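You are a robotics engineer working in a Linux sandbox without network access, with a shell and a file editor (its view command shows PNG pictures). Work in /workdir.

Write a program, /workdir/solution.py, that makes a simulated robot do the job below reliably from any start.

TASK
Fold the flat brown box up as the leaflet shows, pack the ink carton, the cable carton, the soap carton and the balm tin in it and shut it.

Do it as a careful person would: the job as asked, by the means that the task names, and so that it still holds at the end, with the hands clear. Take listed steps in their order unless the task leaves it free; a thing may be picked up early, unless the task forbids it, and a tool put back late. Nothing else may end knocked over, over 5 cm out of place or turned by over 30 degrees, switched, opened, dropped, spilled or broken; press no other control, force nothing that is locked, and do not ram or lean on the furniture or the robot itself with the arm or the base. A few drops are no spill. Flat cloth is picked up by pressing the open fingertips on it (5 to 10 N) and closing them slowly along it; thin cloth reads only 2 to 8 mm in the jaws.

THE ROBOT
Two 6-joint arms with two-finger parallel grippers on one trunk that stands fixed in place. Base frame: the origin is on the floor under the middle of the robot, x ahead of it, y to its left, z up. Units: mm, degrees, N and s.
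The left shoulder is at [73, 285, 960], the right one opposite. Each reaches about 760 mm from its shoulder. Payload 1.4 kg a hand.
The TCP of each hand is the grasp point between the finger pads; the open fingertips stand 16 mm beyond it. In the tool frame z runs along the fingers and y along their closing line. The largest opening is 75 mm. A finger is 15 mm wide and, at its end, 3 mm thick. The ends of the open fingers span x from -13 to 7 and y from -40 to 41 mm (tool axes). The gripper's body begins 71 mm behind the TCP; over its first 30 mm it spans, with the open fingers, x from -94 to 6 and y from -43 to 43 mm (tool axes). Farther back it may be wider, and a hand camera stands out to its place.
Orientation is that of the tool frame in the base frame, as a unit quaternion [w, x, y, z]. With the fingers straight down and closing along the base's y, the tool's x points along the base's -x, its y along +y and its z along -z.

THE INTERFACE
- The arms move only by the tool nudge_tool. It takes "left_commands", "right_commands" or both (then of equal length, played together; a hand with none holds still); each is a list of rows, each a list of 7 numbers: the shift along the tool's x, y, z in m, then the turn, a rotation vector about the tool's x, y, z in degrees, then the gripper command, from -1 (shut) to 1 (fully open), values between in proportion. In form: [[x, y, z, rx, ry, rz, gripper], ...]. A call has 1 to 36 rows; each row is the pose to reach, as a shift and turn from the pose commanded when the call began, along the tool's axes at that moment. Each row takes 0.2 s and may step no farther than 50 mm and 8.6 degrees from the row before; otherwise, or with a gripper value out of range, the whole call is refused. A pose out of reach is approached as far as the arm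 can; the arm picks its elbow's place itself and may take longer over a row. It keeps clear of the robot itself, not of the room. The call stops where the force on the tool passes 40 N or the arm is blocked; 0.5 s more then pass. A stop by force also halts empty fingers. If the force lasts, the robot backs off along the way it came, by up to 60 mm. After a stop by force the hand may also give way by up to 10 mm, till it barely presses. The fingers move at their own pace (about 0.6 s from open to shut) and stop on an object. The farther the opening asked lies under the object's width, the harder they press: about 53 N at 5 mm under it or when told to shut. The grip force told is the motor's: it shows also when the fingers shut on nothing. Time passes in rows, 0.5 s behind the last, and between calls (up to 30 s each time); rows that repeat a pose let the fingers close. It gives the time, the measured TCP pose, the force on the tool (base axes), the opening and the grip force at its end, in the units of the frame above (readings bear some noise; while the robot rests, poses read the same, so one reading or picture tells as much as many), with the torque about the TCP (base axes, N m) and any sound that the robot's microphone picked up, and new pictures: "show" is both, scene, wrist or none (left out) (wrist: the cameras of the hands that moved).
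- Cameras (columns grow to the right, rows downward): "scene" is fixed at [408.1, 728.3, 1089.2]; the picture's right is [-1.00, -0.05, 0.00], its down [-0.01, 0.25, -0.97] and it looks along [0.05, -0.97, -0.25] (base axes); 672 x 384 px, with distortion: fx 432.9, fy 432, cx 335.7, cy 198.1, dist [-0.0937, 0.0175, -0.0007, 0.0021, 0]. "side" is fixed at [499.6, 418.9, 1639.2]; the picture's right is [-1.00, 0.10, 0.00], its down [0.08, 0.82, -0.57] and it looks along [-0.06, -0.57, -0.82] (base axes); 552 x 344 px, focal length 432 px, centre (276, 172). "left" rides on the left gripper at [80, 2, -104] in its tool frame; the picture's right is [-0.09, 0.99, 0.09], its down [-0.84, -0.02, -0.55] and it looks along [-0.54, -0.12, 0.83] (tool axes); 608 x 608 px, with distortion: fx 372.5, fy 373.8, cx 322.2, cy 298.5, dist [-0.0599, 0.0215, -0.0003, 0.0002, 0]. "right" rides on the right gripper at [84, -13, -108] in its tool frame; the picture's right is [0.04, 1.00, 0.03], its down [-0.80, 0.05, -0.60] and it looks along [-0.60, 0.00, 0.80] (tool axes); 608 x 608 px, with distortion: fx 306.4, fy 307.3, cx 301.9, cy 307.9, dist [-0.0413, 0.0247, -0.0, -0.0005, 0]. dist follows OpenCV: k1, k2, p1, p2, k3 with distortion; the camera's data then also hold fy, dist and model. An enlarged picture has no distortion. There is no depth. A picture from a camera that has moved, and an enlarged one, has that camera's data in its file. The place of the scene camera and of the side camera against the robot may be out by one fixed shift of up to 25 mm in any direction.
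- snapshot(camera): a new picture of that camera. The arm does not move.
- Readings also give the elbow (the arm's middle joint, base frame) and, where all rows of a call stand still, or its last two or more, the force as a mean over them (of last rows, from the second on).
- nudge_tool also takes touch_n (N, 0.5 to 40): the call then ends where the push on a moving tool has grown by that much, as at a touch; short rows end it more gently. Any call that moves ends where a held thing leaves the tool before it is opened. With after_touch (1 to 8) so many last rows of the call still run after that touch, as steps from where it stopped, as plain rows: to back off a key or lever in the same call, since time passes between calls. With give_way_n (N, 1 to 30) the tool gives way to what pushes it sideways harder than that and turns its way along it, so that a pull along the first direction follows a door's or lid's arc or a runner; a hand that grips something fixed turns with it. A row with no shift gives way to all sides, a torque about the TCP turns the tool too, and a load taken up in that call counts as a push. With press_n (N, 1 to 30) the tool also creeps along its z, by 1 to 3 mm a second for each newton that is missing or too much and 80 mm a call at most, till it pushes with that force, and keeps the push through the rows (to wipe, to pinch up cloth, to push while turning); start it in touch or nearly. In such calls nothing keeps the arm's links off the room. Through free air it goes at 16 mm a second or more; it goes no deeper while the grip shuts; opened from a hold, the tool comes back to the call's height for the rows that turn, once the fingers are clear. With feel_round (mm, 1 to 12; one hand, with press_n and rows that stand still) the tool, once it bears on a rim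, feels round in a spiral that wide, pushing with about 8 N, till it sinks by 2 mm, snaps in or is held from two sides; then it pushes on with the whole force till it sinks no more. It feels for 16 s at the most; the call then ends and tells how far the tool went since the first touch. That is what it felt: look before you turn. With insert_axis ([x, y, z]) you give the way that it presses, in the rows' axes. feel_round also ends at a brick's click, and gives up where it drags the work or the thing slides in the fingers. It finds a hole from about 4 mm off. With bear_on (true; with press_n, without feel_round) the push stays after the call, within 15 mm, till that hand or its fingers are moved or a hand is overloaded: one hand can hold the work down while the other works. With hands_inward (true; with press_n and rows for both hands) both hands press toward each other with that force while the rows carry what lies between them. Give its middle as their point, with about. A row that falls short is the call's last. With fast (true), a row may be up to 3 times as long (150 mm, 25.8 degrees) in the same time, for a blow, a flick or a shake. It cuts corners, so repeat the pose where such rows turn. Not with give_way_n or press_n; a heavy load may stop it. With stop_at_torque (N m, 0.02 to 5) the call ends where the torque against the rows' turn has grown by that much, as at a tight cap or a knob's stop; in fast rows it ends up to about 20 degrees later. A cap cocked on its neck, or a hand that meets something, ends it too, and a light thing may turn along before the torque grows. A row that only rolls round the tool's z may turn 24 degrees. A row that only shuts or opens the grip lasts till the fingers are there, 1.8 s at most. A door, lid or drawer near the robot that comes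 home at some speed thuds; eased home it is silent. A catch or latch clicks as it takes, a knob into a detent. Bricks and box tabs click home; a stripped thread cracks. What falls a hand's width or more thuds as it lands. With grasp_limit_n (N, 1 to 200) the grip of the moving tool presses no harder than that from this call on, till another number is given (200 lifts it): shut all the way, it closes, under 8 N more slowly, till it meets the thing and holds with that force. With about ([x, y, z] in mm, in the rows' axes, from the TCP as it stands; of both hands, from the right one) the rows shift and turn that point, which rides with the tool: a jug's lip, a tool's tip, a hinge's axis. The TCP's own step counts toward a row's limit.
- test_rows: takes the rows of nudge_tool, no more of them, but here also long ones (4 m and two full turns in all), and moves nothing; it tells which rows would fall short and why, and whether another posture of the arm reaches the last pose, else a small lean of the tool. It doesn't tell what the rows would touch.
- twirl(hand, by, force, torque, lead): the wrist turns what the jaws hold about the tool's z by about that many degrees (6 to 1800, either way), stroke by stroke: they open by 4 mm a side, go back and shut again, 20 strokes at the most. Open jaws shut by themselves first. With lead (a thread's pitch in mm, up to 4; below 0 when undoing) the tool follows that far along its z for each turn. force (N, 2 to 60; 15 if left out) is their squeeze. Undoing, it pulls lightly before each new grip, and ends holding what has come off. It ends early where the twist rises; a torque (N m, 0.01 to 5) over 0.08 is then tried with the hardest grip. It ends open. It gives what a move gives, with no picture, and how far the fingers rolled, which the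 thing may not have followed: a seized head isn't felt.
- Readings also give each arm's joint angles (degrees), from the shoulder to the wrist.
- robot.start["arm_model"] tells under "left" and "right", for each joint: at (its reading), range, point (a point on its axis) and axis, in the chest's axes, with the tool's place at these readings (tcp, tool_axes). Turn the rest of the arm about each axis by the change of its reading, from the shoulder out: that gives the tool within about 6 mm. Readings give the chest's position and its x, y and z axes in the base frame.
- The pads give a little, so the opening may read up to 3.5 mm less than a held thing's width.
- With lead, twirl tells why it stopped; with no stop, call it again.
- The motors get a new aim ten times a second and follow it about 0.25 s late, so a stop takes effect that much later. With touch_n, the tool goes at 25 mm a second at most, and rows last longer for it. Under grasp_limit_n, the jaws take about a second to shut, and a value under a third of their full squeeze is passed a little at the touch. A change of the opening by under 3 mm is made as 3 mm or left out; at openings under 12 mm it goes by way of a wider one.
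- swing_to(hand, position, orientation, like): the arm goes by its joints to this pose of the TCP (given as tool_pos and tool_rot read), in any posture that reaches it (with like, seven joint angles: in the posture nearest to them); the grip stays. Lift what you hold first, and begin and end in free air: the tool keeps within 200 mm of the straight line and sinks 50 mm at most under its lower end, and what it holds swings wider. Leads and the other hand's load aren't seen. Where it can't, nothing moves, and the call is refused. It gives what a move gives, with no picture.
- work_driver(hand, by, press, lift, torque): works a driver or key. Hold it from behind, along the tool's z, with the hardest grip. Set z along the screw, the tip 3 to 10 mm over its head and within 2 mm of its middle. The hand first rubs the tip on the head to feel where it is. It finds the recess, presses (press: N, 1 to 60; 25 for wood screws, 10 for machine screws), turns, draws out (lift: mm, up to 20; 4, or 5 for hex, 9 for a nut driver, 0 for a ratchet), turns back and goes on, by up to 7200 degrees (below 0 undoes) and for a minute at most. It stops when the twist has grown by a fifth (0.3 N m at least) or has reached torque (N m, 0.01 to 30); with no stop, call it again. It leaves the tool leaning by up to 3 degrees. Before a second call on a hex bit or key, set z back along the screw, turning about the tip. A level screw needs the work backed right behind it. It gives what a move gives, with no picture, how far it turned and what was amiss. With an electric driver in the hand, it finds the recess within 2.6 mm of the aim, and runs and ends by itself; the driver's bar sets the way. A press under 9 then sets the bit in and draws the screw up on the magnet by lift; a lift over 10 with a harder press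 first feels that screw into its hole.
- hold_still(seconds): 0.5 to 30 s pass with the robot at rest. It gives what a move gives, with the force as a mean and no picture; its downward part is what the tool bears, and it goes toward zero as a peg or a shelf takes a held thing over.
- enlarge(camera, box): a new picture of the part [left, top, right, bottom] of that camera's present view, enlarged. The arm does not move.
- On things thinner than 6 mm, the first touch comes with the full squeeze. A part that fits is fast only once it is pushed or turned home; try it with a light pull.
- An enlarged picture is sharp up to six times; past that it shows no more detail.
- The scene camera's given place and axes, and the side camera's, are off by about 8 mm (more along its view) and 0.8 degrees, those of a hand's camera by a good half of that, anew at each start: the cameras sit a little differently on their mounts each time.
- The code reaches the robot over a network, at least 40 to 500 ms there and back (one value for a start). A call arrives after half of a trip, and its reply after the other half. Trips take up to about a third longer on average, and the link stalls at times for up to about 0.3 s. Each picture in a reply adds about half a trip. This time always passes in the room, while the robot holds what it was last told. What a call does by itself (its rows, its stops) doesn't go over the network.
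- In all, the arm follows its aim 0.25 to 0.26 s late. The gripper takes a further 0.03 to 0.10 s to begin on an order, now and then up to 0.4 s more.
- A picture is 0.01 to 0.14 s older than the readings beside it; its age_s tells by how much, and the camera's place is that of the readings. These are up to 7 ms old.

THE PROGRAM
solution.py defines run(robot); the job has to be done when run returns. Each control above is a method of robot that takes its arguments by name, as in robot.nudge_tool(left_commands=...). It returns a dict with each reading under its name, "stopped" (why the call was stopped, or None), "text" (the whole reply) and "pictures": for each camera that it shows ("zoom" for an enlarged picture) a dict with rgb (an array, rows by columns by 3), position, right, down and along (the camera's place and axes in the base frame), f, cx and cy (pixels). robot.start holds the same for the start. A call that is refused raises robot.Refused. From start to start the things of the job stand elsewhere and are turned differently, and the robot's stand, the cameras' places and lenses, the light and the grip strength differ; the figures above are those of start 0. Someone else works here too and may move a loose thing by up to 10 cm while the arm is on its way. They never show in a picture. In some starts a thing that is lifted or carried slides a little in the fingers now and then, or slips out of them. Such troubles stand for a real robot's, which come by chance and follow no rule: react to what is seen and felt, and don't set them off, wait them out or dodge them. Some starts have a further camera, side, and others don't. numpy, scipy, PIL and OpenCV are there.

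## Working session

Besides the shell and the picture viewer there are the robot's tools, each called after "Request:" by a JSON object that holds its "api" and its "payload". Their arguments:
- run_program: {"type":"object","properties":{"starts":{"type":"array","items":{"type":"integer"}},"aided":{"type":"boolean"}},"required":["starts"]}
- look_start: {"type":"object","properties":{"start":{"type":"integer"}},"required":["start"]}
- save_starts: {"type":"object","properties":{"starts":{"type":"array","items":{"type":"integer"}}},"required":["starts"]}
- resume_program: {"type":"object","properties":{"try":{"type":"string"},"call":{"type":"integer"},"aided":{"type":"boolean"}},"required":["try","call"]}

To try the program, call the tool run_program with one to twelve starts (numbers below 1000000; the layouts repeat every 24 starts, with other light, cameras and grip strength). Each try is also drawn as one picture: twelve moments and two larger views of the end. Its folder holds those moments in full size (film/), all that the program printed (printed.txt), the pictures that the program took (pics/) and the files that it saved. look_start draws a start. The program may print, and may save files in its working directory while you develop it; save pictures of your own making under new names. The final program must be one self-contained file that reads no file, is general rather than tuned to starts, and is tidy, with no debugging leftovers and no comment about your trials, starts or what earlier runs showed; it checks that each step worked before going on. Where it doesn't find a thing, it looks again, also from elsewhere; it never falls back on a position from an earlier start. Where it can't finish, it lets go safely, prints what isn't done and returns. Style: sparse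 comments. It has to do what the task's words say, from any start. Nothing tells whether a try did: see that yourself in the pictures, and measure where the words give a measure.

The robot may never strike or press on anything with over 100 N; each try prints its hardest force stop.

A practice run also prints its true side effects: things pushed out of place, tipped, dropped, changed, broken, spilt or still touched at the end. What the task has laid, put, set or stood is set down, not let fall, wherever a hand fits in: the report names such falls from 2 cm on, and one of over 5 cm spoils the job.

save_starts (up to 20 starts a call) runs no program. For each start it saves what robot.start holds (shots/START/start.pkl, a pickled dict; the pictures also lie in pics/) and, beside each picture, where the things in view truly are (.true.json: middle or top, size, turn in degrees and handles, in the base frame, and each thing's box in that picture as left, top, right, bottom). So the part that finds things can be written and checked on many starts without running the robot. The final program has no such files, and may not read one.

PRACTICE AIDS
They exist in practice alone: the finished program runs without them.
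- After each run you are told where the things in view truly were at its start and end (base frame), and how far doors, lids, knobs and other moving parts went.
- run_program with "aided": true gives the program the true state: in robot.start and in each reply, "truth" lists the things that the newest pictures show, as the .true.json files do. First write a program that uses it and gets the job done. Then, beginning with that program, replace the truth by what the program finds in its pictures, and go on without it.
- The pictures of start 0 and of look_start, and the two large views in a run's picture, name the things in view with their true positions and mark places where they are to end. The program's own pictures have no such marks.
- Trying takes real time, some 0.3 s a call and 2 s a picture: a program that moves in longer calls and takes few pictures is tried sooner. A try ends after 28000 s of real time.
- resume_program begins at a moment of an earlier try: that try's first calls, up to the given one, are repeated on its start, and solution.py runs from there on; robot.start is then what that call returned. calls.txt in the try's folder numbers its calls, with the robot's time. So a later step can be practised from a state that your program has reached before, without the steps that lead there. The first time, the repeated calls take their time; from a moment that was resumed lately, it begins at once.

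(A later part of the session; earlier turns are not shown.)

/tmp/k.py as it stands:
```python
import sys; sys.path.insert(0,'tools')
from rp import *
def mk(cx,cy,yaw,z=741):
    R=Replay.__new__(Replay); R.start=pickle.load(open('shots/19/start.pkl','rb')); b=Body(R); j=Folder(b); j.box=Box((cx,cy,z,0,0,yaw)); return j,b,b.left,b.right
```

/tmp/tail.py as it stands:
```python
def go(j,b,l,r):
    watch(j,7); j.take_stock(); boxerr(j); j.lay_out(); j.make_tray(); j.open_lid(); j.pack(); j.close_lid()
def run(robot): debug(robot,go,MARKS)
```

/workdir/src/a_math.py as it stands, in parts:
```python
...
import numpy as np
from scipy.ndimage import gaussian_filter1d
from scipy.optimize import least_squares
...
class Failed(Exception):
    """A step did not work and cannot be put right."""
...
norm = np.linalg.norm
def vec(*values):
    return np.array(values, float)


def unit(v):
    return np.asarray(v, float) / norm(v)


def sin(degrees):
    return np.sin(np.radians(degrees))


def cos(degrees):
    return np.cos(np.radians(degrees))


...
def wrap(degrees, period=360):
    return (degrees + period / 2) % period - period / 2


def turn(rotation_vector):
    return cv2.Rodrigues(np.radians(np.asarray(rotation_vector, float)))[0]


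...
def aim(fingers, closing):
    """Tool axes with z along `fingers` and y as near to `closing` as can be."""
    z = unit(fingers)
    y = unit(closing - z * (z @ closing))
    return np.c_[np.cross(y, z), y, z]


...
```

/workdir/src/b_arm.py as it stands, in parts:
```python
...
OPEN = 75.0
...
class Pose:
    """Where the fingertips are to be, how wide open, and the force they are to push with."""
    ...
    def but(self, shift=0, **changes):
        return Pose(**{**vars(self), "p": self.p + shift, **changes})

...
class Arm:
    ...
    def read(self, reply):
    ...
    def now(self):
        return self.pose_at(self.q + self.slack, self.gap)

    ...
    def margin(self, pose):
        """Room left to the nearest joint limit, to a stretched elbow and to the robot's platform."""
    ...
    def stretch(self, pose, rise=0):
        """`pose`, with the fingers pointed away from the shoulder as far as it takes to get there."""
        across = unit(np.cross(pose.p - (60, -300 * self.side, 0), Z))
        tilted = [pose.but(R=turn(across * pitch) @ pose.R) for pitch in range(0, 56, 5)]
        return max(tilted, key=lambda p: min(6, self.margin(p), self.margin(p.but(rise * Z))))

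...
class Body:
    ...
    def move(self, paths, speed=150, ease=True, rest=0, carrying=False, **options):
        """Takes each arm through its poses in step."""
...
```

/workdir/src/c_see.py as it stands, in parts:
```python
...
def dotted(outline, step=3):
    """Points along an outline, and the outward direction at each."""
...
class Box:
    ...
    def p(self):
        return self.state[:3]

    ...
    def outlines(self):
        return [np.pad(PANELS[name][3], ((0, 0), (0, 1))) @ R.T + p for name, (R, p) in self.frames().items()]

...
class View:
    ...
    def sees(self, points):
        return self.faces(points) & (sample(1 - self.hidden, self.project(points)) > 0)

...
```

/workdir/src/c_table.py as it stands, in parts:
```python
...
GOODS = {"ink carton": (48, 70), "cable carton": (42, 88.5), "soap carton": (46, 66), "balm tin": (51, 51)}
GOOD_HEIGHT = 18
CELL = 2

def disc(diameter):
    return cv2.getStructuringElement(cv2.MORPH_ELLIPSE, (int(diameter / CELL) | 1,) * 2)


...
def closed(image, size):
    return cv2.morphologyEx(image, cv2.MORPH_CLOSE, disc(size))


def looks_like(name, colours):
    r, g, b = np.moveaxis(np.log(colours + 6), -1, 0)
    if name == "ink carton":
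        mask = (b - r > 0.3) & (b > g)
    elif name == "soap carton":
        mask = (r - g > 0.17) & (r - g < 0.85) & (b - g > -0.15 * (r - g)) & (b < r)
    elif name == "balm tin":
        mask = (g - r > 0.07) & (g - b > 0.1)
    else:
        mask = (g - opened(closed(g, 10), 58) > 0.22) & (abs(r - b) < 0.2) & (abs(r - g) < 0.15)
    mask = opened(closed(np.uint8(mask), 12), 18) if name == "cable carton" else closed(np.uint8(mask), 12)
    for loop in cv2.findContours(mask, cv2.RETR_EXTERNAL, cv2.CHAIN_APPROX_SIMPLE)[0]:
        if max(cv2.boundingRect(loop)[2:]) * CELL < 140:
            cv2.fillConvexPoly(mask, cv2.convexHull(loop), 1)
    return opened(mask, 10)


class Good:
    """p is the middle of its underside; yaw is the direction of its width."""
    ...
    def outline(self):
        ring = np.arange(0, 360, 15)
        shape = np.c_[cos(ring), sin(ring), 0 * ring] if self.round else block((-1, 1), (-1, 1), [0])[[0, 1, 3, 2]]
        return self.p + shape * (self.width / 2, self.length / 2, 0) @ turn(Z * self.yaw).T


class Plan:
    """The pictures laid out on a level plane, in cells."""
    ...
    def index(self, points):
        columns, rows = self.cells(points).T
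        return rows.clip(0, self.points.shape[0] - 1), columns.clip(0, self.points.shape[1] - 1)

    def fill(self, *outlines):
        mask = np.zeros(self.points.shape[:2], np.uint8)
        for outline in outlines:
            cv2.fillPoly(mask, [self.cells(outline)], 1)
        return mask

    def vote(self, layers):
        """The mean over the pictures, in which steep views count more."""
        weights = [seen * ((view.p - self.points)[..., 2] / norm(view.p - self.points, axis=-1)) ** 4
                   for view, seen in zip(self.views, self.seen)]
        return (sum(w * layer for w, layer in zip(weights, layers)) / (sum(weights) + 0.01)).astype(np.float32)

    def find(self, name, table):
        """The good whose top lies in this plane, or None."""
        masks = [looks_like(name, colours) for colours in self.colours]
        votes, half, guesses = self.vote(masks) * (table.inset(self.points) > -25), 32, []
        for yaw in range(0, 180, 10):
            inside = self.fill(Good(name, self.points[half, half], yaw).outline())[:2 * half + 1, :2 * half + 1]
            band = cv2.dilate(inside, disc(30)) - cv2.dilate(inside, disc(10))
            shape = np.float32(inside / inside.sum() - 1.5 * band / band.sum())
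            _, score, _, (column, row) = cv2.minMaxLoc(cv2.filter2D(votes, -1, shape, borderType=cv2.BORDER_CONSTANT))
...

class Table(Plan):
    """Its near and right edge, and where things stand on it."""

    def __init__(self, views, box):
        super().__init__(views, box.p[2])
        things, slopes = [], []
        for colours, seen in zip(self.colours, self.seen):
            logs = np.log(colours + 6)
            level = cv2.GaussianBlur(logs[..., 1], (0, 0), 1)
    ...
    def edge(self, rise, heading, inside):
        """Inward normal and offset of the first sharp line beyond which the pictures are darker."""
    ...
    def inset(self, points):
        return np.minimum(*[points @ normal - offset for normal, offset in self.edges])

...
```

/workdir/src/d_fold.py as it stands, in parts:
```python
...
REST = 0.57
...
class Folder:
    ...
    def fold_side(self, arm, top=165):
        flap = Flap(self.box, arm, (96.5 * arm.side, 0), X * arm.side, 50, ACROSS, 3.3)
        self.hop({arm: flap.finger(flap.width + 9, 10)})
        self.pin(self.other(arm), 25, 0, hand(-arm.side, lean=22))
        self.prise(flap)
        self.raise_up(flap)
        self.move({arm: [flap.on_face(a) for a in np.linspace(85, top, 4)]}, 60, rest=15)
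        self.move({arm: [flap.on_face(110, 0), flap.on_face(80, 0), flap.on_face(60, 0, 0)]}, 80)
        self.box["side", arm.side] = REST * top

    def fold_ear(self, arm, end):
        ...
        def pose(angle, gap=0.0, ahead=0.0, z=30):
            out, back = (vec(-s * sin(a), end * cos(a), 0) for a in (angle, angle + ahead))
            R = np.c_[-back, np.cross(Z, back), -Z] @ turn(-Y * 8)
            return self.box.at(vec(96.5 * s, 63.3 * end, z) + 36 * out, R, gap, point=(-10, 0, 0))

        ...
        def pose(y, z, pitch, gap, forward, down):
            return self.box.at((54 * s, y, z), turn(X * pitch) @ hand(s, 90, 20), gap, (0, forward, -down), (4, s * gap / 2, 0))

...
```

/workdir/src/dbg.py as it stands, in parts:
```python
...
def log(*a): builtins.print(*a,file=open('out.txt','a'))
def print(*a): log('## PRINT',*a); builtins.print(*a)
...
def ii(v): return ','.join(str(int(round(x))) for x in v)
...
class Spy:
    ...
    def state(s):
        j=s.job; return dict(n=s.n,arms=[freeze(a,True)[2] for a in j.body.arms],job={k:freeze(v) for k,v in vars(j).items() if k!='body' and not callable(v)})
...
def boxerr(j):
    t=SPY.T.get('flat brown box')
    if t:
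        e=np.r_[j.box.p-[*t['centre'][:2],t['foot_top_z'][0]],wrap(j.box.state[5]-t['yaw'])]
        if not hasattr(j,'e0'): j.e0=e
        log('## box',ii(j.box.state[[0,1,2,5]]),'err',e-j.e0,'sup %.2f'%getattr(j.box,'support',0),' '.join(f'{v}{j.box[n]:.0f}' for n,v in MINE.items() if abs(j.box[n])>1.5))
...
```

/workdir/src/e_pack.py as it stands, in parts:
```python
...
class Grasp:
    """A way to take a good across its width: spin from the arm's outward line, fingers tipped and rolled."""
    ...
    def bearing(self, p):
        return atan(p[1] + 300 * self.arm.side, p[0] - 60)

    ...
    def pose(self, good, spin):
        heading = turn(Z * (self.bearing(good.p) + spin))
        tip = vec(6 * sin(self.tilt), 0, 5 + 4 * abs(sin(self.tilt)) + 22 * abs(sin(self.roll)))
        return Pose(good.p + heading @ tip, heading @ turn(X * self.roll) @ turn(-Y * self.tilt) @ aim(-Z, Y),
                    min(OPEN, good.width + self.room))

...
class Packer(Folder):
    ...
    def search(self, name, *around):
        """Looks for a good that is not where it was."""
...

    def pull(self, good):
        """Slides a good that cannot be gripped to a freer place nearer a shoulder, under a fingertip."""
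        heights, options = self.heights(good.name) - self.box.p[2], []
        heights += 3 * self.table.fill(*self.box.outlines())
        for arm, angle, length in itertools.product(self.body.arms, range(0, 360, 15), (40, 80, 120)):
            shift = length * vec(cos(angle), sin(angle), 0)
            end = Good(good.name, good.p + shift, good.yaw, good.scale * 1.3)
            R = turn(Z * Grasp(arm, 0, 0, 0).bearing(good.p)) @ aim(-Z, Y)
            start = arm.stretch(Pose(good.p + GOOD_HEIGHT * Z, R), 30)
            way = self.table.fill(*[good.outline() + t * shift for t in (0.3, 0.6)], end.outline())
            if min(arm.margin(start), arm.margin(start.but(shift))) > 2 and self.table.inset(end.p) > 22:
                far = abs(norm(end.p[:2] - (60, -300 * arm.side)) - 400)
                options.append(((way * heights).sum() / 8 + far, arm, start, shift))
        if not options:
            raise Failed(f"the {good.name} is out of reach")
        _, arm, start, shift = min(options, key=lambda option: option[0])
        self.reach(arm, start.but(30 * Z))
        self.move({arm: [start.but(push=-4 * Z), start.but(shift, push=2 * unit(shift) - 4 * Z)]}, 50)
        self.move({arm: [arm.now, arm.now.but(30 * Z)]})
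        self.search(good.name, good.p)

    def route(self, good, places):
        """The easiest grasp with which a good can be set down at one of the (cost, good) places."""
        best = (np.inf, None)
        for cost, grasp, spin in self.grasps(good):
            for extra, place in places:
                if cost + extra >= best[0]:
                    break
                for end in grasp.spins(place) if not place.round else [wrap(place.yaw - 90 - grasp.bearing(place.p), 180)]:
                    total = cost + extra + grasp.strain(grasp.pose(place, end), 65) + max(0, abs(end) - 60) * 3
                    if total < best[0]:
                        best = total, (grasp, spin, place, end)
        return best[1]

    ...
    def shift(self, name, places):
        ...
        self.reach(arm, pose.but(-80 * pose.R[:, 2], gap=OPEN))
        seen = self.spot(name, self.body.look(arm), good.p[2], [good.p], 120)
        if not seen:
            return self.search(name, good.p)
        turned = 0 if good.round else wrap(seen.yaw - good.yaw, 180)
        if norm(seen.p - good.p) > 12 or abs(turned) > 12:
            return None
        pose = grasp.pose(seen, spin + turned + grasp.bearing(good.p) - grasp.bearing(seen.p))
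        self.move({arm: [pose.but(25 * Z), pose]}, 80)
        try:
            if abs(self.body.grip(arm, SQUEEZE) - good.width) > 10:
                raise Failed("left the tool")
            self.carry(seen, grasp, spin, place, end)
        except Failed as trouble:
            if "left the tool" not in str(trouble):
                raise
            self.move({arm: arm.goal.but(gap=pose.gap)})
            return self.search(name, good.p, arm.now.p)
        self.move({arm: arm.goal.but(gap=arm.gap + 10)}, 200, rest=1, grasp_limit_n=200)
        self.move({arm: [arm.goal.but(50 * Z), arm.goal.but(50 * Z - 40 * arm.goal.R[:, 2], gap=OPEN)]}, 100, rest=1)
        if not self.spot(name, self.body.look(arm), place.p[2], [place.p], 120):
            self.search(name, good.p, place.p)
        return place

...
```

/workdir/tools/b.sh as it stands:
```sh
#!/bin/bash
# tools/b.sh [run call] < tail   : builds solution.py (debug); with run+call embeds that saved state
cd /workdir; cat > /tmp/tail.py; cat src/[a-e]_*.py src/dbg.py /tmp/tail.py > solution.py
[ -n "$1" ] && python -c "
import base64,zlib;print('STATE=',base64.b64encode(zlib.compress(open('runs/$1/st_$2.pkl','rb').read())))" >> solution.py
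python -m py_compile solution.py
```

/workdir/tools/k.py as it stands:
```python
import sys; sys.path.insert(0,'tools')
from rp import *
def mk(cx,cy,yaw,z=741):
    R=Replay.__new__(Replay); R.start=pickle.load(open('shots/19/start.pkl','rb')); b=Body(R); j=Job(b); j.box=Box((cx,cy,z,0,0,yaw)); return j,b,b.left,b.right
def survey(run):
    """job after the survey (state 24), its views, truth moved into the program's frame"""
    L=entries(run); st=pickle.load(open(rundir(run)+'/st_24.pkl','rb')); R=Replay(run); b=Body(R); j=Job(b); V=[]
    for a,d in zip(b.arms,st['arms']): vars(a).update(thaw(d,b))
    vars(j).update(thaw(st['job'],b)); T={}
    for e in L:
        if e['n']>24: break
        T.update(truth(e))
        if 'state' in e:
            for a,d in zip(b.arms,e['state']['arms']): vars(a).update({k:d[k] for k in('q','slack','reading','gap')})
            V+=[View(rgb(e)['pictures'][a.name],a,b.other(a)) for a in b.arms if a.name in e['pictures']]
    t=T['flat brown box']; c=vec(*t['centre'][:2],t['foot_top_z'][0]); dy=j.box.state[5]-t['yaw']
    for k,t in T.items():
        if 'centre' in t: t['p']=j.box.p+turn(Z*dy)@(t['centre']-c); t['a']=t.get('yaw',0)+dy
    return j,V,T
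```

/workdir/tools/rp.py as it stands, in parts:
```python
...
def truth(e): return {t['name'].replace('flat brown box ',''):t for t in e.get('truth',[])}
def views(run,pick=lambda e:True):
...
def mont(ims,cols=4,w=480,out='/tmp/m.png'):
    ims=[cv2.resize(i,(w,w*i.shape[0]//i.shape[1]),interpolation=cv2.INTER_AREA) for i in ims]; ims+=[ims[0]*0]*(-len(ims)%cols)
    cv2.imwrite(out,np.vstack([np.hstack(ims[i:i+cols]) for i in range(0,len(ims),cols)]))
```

```bash
cd /workdir && python - <<'E'
import re
s=open('src/c_table.py').read()
a=s.index('    def find(self, name, table):'); b=s.index('class Table(Plan)')
s=s[:a]+'''    def slopes(self):
        """The way in which the pictures get whiter at each cell; of full length at a sharp edge."""
        layers = []
        for colours, seen in zip(self.colours, self.seen):
            slope = np.array(np.gradient(cv2.GaussianBlur(closed(np.log(colours.min(-1) + 6), 14), (0, 0), 0.7))[::-1])
            size = norm(slope, axis=0)
            layers.append(slope * size / (size ** 2 + 0.03 ** 2) * cv2.erode(np.uint8(seen), disc(6)))
        return np.dstack(self.vote(layers))

    def find(self, name, table):
        """The good whose top lies in this plane, or None. The white one is told by its edges as well as its colour."""
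        masks = [looks_like(name, colours) for colours in self.colours]
        votes, half, guesses = self.vote(masks), 32, []
        slopes = self.slopes() if name == WHITE else None
        for yaw in range(0, 180, 6):
            inside = self.fill(Good(name, self.points[half, half], yaw, 0.97).outline())[:2 * half + 1, :2 * half + 1]
            band = cv2.dilate(inside, disc(30)) - cv2.dilate(inside, disc(10))
            scores = matched(votes, inside / inside.sum() - 1.5 * band / band.sum())
            if name == WHITE:
                rim = np.gradient(np.float32(inside))[::-1]
                scores = 0.3 * scores + 0.7 * sum(matched(slopes[..., k], rim[k]) for k in (0, 1)) / norm(rim, axis=0).sum()
            _, score, _, (column, row) = cv2.minMaxLoc(scores * (table.inset(self.points) > -15))
            guesses.append((score, *self.points[row, column], yaw))
        score, x, y, z, yaw = max(guesses)
        self.score = score
        if score < 0.4:
            return None
        guess = Good(name, (x, y, z), yaw)
        x, y, yaw, scale = self.fit_rim(guess, slopes) if name == WHITE else self.fit_hull(guess, masks)
        return Good(name, (x, y, z - GOOD_HEIGHT), yaw, scale)

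    def fit_rim(self, guess, slopes):
        points, outward = dotted([tuple(p[:2]) for p in Good(guess.name, (0, 0, 0), 0).outline()[::-1]])
        slopes = cv2.GaussianBlur(slopes, (0, 0), 0.8)

        def errors(state):
            R = turn(Z * state[2])
            cells = ((state[3] * points @ R.T - self.points[0, 0])[:, :2] + state[:2]) / CELL
            found = [map_coordinates(slopes[..., k], cells.T[::-1], order=1) for k in (0, 1)]
            return np.r_[1 + (found * (R @ outward.T)[:2]).sum(0), (state[3] - 1) * 10]

        return least_squares(errors, (*guess.p[:2], guess.yaw, 1), x_scale=(1, 1, 2, 0.03), max_nfev=30).x

    def fit_hull(self, guess, masks):
        ring, z = np.arange(0, 360, 15), guess.p[2]
        ways, reaches = np.c_[cos(ring), sin(ring), 0 * ring].T, []
        inside = self.fill(guess.outline())
        for view, mask, seen in zip(self.views, masks, self.seen):
            if seen[inside > 0].all() and mask[inside > 0].mean() > 0.6:
                reaches.append((view.p, (self.points[mask * cv2.dilate(inside, disc(50)) > 0] @ ways).max(0) + CELL / 2))

        def errors(state):
            top, out = Good(guess.name, (*state[:2], z), state[2], state[3]).outline(), [[(state[3] - 1) * 30]]
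            for eye, reach in reaches:
                foot = eye + (top - eye) * (eye[2] - z) / (eye[2] - z + GOOD_HEIGHT)
                out.append(((np.vstack([top, foot]) @ ways).max(0) - reach) * unit(eye - top[0])[2] ** 2)
            return np.concatenate(out)

        fits = [least_squares(errors, (*guess.p[:2], guess.yaw + a, 1), loss="cauchy", x_scale=(1, 1, 2, 0.03)) for a in (0, 60, 120)]
        return min(fits, key=lambda fit: fit.cost).x


'''+s[b:]
s=s.replace('GOOD_HEIGHT = 18\n','WHITE = "cable carton"\nGOOD_HEIGHT = 18\n').replace('if name == "cable carton" else','if name == WHITE else')
s=s.replace('def looks_like','''def matched(image, shape):
    return cv2.filter2D(image, -1, np.float32(shape), borderType=cv2.BORDER_CONSTANT)


def looks_like''')
open('src/c_table.py','w').write(s)
s=open('src/a_math.py').read().replace('import gaussian_filter1d','import gaussian_filter1d, map_coordinates'); open('src/a_math.py','w').write(s)
E
cat tools/goods.py; cat > /tmp/v.py <<'E'
import sys; sys.path.insert(0,'tools')
from rp import *
for run in ('048_start0','048_start3','048_start4'):
    for e,j,v in views(run,lambda e:e['tag']=='shift/look' and e['n']<60):
        t=truth(e).get(WHITE)
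        if not t or not v.sees(np.array([t['centre']],float))[0]: continue
        c=vec(*t['centre']); P=Plan([v],j.box.p[2]+18,(c[0]-120,c[0]+120),(c[1]-120,c[1]+120)); g=P.find(WHITE,j.table)
        print(run,e['n'],'%.2f'%P.score, g and (ii(g.p[:2]-c[:2]-j.e0[:2]),round(wrap(g.yaw-t['yaw']-j.e0[3],180)),round(g.scale,2)))
E
python /tmp/v.py; python tools/goods.py 2>&1 | tail -15
```

```text
import sys; sys.path.insert(0,'tools')
from k import *
ims=[]
for s in range(12):
    j,V,T=survey(f'025_start{s}'); t0=time.time(); tb=Table(V,j.box)
    P=Plan(V,j.box.p[2]+18); o=[]; G=[]
    for n in GOODS:
        g=P.find(n,tb); t=T[n]
        o.append(f'{P.score:.2f} '+(ii([*(g.p-t['p'])[:2],0 if g.round else wrap(g.yaw-t['a'],180),g.width-t['size'][0]]) if g else 'NONE')); G+=[g] if g else []
    t1=time.time(); tb.forget(j.box.outlines()+[g.outline() for g in G]); print(s,' | '.join(o),'t %.1f %.1f'%(t1-t0,time.time()-t1),[(round(atan(n[1],n[0]),1),round(c)) for n,c in tb.edges])
    im=np.dstack([tb.vote([c[...,k] for c in tb.colours]) for k in (2,1,0)]).clip(0,255).astype('u1')
    im[abs(tb.inset(tb.points))<1.2]=(0,255,0); cv2.drawContours(im,cv2.findContours(tb.taken,1,2)[0],-1,(0,0,255),1)
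    for g in G: cv2.polylines(im,[tb.cells(g.outline())],True,(0,255,255))
    ims.append(im.transpose(1,0,2)[::-1,::-1].copy())
mont(ims,4,480)
048_start0 27 0.43 ('-2,1', 2, np.float64(0.87))
048_start0 34 0.48 ('-5,4', 2, np.float64(0.89))
048_start0 38 0.67 ('7,3', 0, np.float64(0.92))
048_start0 42 0.64 ('2,-4', -1, np.float64(0.91))
048_start0 46 0.66 ('6,2', 0, np.float64(0.92))
048_start0 50 0.66 ('2,-1', 0, np.float64(0.91))
048_start0 54 0.67 ('7,2', 0, np.float64(0.91))
048_start0 58 0.66 ('2,-2', 0, np.float64(0.91))
048_start3 27 0.83 ('0,2', 1, np.float64(0.98))
048_start3 34 0.65 ('-3,1', 0, np.float64(0.92))
048_start4 34 0.86 ('1,-2', 0, np.float64(0.97))
048_start4 38 0.85 ('3,0', 0, np.float64(0.97))
048_start4 42 0.86 ('3,0', 1, np.float64(0.98))
048_start4 46 0.85 ('3,0', 1, np.float64(0.97))
048_start4 50 0.85 ('2,0', 0, np.float64(0.97))
048_start4 57 0.57 ('-1,-1', 0, np.float64(0.94))
0 0.84 -3,0,2,-3 | 0.66 -4,1,1,0 | 0.76 3,-2,1,1 | 0.74 1,1,0,0 t 7.1 0.0 [(np.float64(-4.5), 284), (np.float64(87.0), -366)]
Traceback (most recent call last):
  File "/workdir/tools/goods.py", line 11, in <module>
    im=np.dstack([tb.vote([c[...,k] for c in tb.colours]) for k in (2,1,0)]).clip(0,255).astype('u1')
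                  ~~~~~~~^^^^^^^^^^^^^^^^^^^^^^^^^^^^^^^^
  File "<string>", line 737, in vote
AttributeError: 'float' object has no attribute 'astype'
```

```bash
cd /workdir && sed -i '/im=np.dstack/,$d' tools/goods.py && cat > /tmp/v.py <<'E'
import sys; sys.path.insert(0,'tools')
from rp import *
ims=[]
for run,ns in (('048_start0',(27,38,42)),('048_start3',(34,)),('048_start4',(57,))):
    for e,j,v in views(run,lambda e:e['n'] in ns):
        t=truth(e).get(WHITE); print(t['size'],t['foot_top_z'],j.box.p[2],j.e0)
        c=vec(*t['centre']); P=Plan([v],j.box.p[2]+18,(c[0]-80,c[0]+80),(c[1]-80,c[1]+80)); g=P.find(WHITE,j.table)
        s=P.slopes(); a=np.dstack([128+120*s[...,0],128+120*s[...,1],128+0*s[...,0]]).astype('u1'); b=P.colours[0].clip(0,255).astype('u1')[:,:,::-1]
        a,b=(cv2.resize(x,None,fx=4,fy=4) for x in (a,b)); 
        for x in (a,b): cv2.polylines(x,[np.int32((g.outline()-P.points[0,0])[:,:2]*2+1.5)],True,(0,0,255))
        ims.append(np.vstack([a,b]))
mont(ims,5,320)
E
python /tmp/v.py;
```

```text
[39.0, 83.0, 16.0] [741.0, 757.0] 739.6085527561892 [ 1.1 -6.2 -1.4 -0.9]
[39.0, 83.0, 16.0] [741.0, 757.0] 739.6085527561892 [ 1.1 -6.2 -1.4 -0.9]
[39.0, 83.0, 16.0] [741.0, 757.0] 739.6085527561892 [ 1.1 -6.2 -1.4 -0.9]
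[41.0, 85.0, 18.0] [738.0, 756.0] 738.0509642926627 [ 8.1 -1.8  0.1 -0.3]
[41.0, 87.0, 18.0] [737.0, 755.0] 736.3837039656812 [ 6.6 -1.1 -0.6 -0.1]
```

View /tmp/m.png

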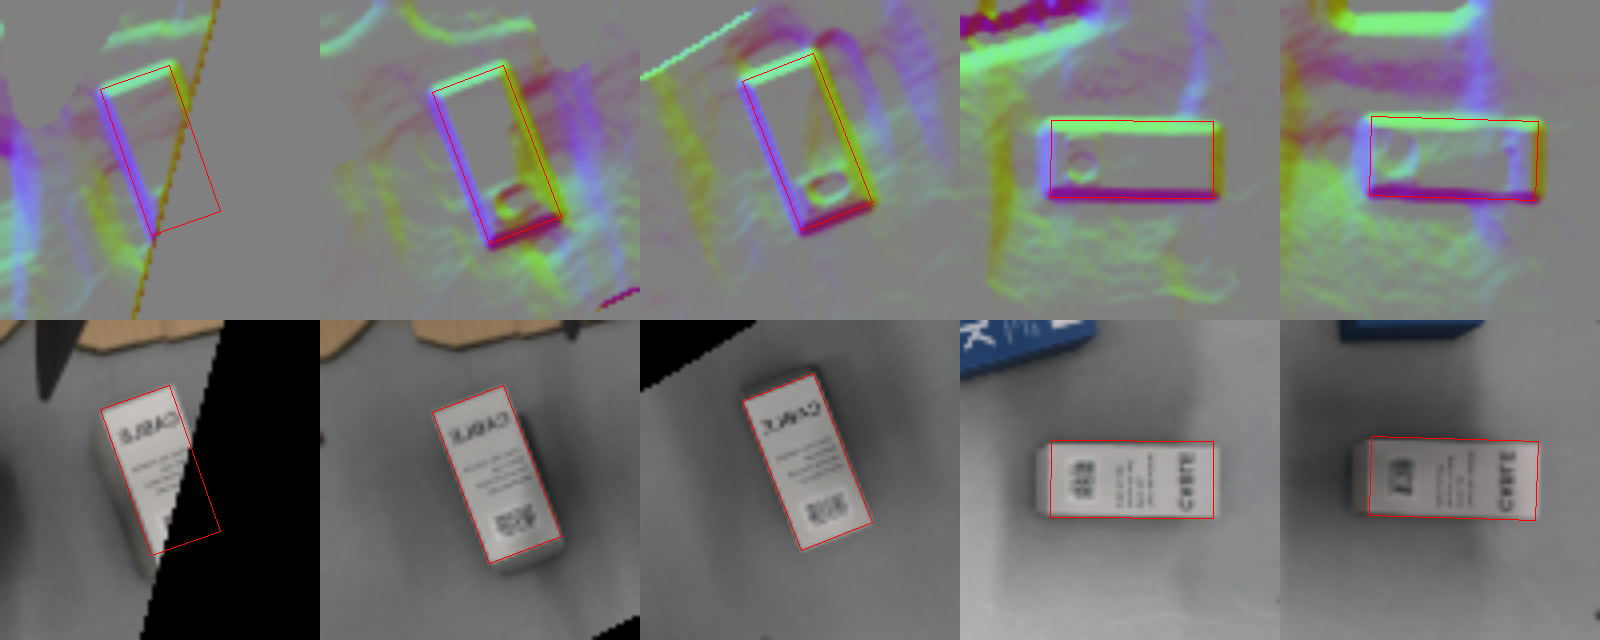

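```bash
cd /workdir && python tools/goods.py 2>&1 | cut -c1-95; python - <<'E'
s=open('src/e_pack.py').read()
s=s.replace("5 + 4 * abs(sin(self.tilt)) + 22 * abs(sin(self.roll))","3 + 4 * abs(sin(self.tilt)) + 17 * abs(sin(self.roll))")
s=s.replace('''        self.move({arm: [pose.but(25 * Z), pose]}, 80)
        try:''','''        self.move({arm: [pose.but(25 * Z), pose.but(push=-2 * Z)]}, 80)
        try:''')
s=s.replace('''200, rest=1, grasp_limit_n=200)
        self.move({arm: [arm.goal.but(50 * Z), arm.goal.but(50 * Z - 40 * arm.goal.R[:, 2], gap=OPEN)]}, 100, rest=1)''','''200, rest=1)
        self.move({arm: [arm.goal.but(50 * Z), arm.goal.but(50 * Z - 40 * arm.goal.R[:, 2], gap=OPEN)]}, 100, rest=1,
                  grasp_limit_n=200)''')
s=s.replace('''            self.move({arm: arm.goal.but(gap=pose.gap)})
''','''            self.move({arm: arm.goal.but(gap=pose.gap)}, rest=1)
            self.move({arm: arm.goal.but(30 * Z)}, grasp_limit_n=200)
''')
a=s.index('    def pull(self, good):'); b=s.index('    def route(')
s=s[:a]+'''    def pull(self, good):
        """Slides a good that cannot be gripped to a freer place nearer a shoulder, under the open fingertips."""
        heights, options = self.heights(good.name) - self.box.p[2], []
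        heights += 3 * self.table.fill(*self.box.outlines())
        for arm, angle, length in itertools.product(self.body.arms, range(0, 360, 15), (40, 80, 120)):
            shift = length * vec(cos(angle), sin(angle), 0)
            end = Good(good.name, good.p + shift, good.yaw, good.scale * 1.3)
            R = turn(Z * Grasp(arm, 0, 0, 0).bearing(good.p)) @ aim(-Z, Y)
            start = arm.stretch(Pose(good.p + GOOD_HEIGHT * Z - 8 * unit(shift), R, 14), 30)
            way = self.table.fill(*[good.outline() + t * shift for t in (0.3, 0.6)], end.outline())
            if min(arm.margin(start), arm.margin(start.but(shift))) > 2 and self.table.inset(end.p) > 22:
                far = abs(norm(end.p[:2] - (60, -300 * arm.side)) - 400)
                options.append(((way * heights).sum() / 8 + far, arm, start, shift))
        if not options:
            raise Failed(f"the {good.name} is out of reach")
        _, arm, start, shift = min(options, key=lambda option: option[0])
        self.reach(arm, start.but(30 * Z))
        self.move({arm: [start.but(push=-6 * Z), start.but(shift, push=2 * unit(shift) - 6 * Z)]}, 50)
        self.move({arm: [arm.now, arm.now.but(30 * Z)]})
        self.search(good.name, good.p)

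'''+s[b:]
open('src/e_pack.py','w').write(s)
s=open('src/d_fold.py').read()
s=s.replace('''        self.box["side", arm.side] = REST * top
''','''        self.box["side", arm.side] = 88
        self.box["ear", arm.side, -1] = self.box["ear", arm.side, 1] = -36
''')
open('src/d_fold.py','w').write(s)
E
python tools/plan.py 0 1 2 3 4 5 6 7 8 9 10 11 2>&1 | cut -c1-420
```

```text
0 0.84 -3,0,2,-3 | 0.66 -4,1,1,0 | 0.76 3,-2,1,1 | 0.74 1,1,0,0 t 6.8 0.0 [(np.float64(-4.5), 2
1 0.80 2,0,0,-3 | 0.80 3,0,0,-1 | 0.86 1,-2,-1,-1 | 0.65 1,-2,0,-5 t 6.1 0.0 [(np.float64(4.5),
2 0.87 2,-2,0,-1 | 0.80 -1,1,1,-1 | 0.89 0,-1,-1,-1 | 0.90 3,0,0,0 t 6.3 0.0 [(np.float64(1.5),
3 0.82 4,-2,4,-7 | 0.80 2,2,1,-1 | 0.73 3,0,-1,-2 | 0.67 1,0,0,0 t 6.2 0.0 [(np.float64(3.0), 2
4 0.84 1,-1,1,-1 | 0.82 1,-1,0,-1 | 0.92 0,-2,1,-1 | 0.84 4,-5,0,-1 t 6.2 0.0 [(np.float64(0.0)
5 0.88 0,0,1,-2 | 0.72 2,-1,0,0 | 0.95 -3,-2,-1,-1 | 0.86 0,-2,0,0 t 6.0 0.0 [(np.float64(-0.5)
6 0.69 -1,1,-3,-3 | 0.87 0,1,-1,-1 | 0.68 1,0,1,-3 | 0.89 3,-1,0,1 t 5.9 0.0 [(np.float64(6.5),
7 0.89 1,1,0,-1 | 0.88 0,0,0,-1 | 0.93 2,0,0,-1 | 0.88 1,1,0,0 t 5.8 0.0 [(np.float64(-2.0), 20
8 0.88 1,1,-2,-2 | 0.87 2,0,0,-1 | 0.90 0,1,0,0 | 0.83 3,0,0,0 t 5.9 0.0 [(np.float64(-5.0), 16
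9 0.80 3,1,-2,-3 | 0.87 0,1,-1,-1 | 0.88 3,0,0,-2 | 0.87 0,0,0,-1 t 6.0 0.0 [(np.float64(-1.0),
10 0.69 0,-2,-2,-5 | 0.80 0,0,1,-1 | 0.57 5,-1,-1,-1 | 0.89 2,0,0,1 t 6.1 0.0 [(np.float64(-2.0
11 0.64 -2,0,1,-5 | 0.88 2,0,1,0 | 0.72 2,1,4,-3 | 0.92 0,-1,0,0 t 6.0 0.0 [(np.float64(-7.0), 
0 @412,-16 aw0; ink :l t20 r0 s-67>11; cabl:l t20 r0 s-85>-7; balm:r t20 r0 s0>9; |; cabl:l t20 r0 s-7>40; ink :l t20 r0 s11>48; soap:r t20 r0 s-7>-43; balm:r t20 r0 s0>-50 139s 2s
1 @408,-16 aw0; soap:r t20 r0 s14>-7; balm:r t30 r0 s0>-5; |; cabl:l t20 r0 s-76>40; ink :l t20 r0 s-37>48; soap:r t20 r0 s-7>-43; balm:r t20 r0 s0>-50 113s 2s
2 @412,-16 aw0; cabl:l t20 r0 s-22>0; |; cabl:l t20 r0 s0>40; ink :r t20 r0 s-73>-43; soap:l t30 r0 s-67>48; balm:r t20 r0 s0>-50 94s 1s
3 @396,20 aw0; cabl:l t20 r0 s4>-24; soap:l t20 r8 s-89>-37; balm:l t30 r0 s0>-13; |; cabl:l t20 r0 s-24>40; ink :l t20 r0 s-22>48; soap:l t20 r0 s-37>48; balm:l t20 r0 s0>40 147s 2s
4 @420,-16 aw0; ink :l t-10 r0 s42>11; cabl:l t20 r0 s-53>-7; balm:r t10 r0 s0>-5; |; cabl:l t20 r0 s-7>40; ink :l t20 r0 s11>48; soap:r t20 r0 s-23>-43; balm:r t10 r0 s0>-50 133s 2s
5 @404,-16 aw0; ink :l t0 r0 s-5>14; cabl:l t20 r0 s6>-7; |; cabl:l t20 r0 s-7>40; ink :l t20 r0 s14>48; soap:r t20 r0 s-71>-43; balm:r t20 r0 s0>-50 110s 2s
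6 @412,16 aw0; balm:r t20 r0 s0>-18; soap:r t20 r15 s-85>-39; soap:l t20 r0 s47>-27; |; cabl:l t20 r0 s-5>48; ink :l t20 r0 s2>40; soap:l t20 r0 s-27>40; balm:r t20 r0 s0>-43 137s 2s
7 @408,-16 aw0; ink :l t20 r0 s-49>13; soap:r t20 r0 s-65>-8; |; cabl:l t20 r0 s-76>40; ink :l t20 r0 s13>48; soap:r t20 r0 s-8>-43; balm:r t20 r0 s0>-50 116s 2s
8 @400,-28 aw1; cabl:l t10 r0 s40>20; balm:l t20 r0 s0>0; |; cabl:l t20 r0 s20>40; ink :r t20 r0 s-64>-43; soap:r t10 r0 s-25>-43; balm:l t20 r0 s0>40 109s 2s
9 @416,-16 aw0; soap:l t20 r0 s-1>14; ink :l t20 r0 s-6>-4; cabl:r t20 r0 s-71>0; |; cabl:r t20 r0 s0>-43; ink :l t20 r0 s-4>40; soap:l t20 r0 s14>40; balm:r t20 r0 s0>-43 128s 2s
10 @412,16 aw0; balm:l t20 r0 s0>-3; soap:r t20 r-15 s89>-13; |; cabl:l t20 r0 s44>40; ink :l t30 r8 s-28>48; soap:r t20 r0 s-13>-43; balm:l t20 r0 s0>40 123s 2s
11 @412,-16 aw0; PULL ink  -116,31,0; ink :l t20 r0 s-82>0; |; cabl:r t20 r0 s-26>-43; ink :l t20 r0 s0>40; soap:r t20 r0 s-11>-50; balm:l t20 r0 s0>48 115s 2s
```

View /tmp/m.png

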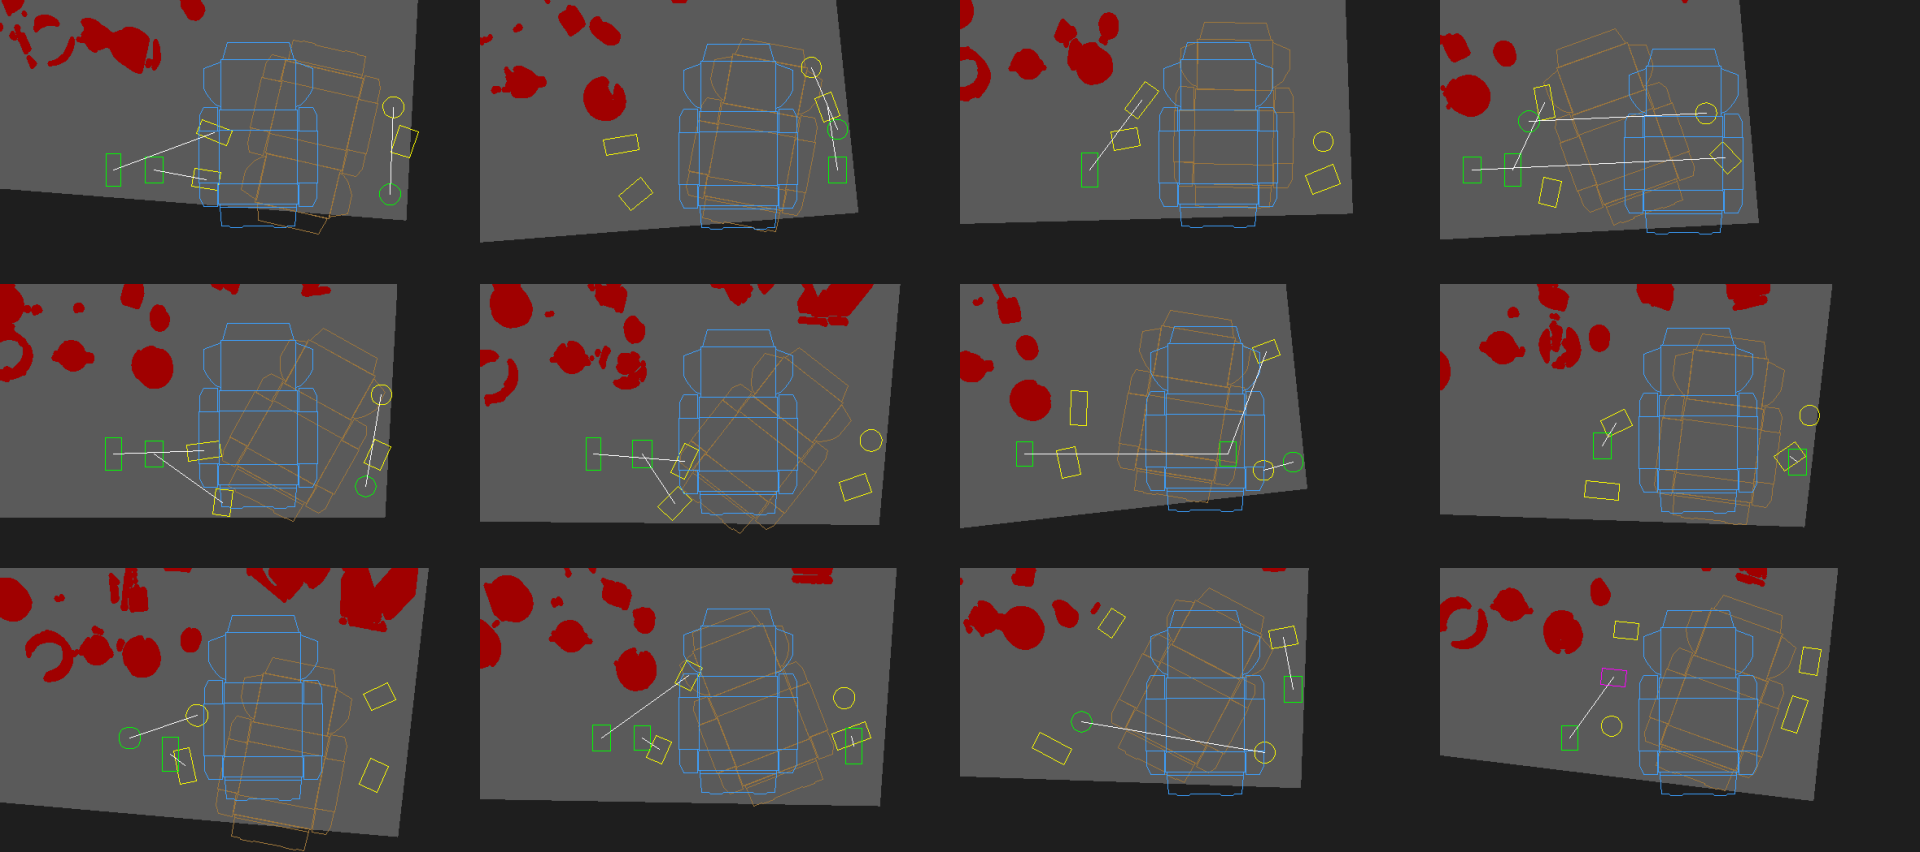

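```bash
cd /workdir && tools/b.sh < tools/full.txt
```

```text
(no output)
```

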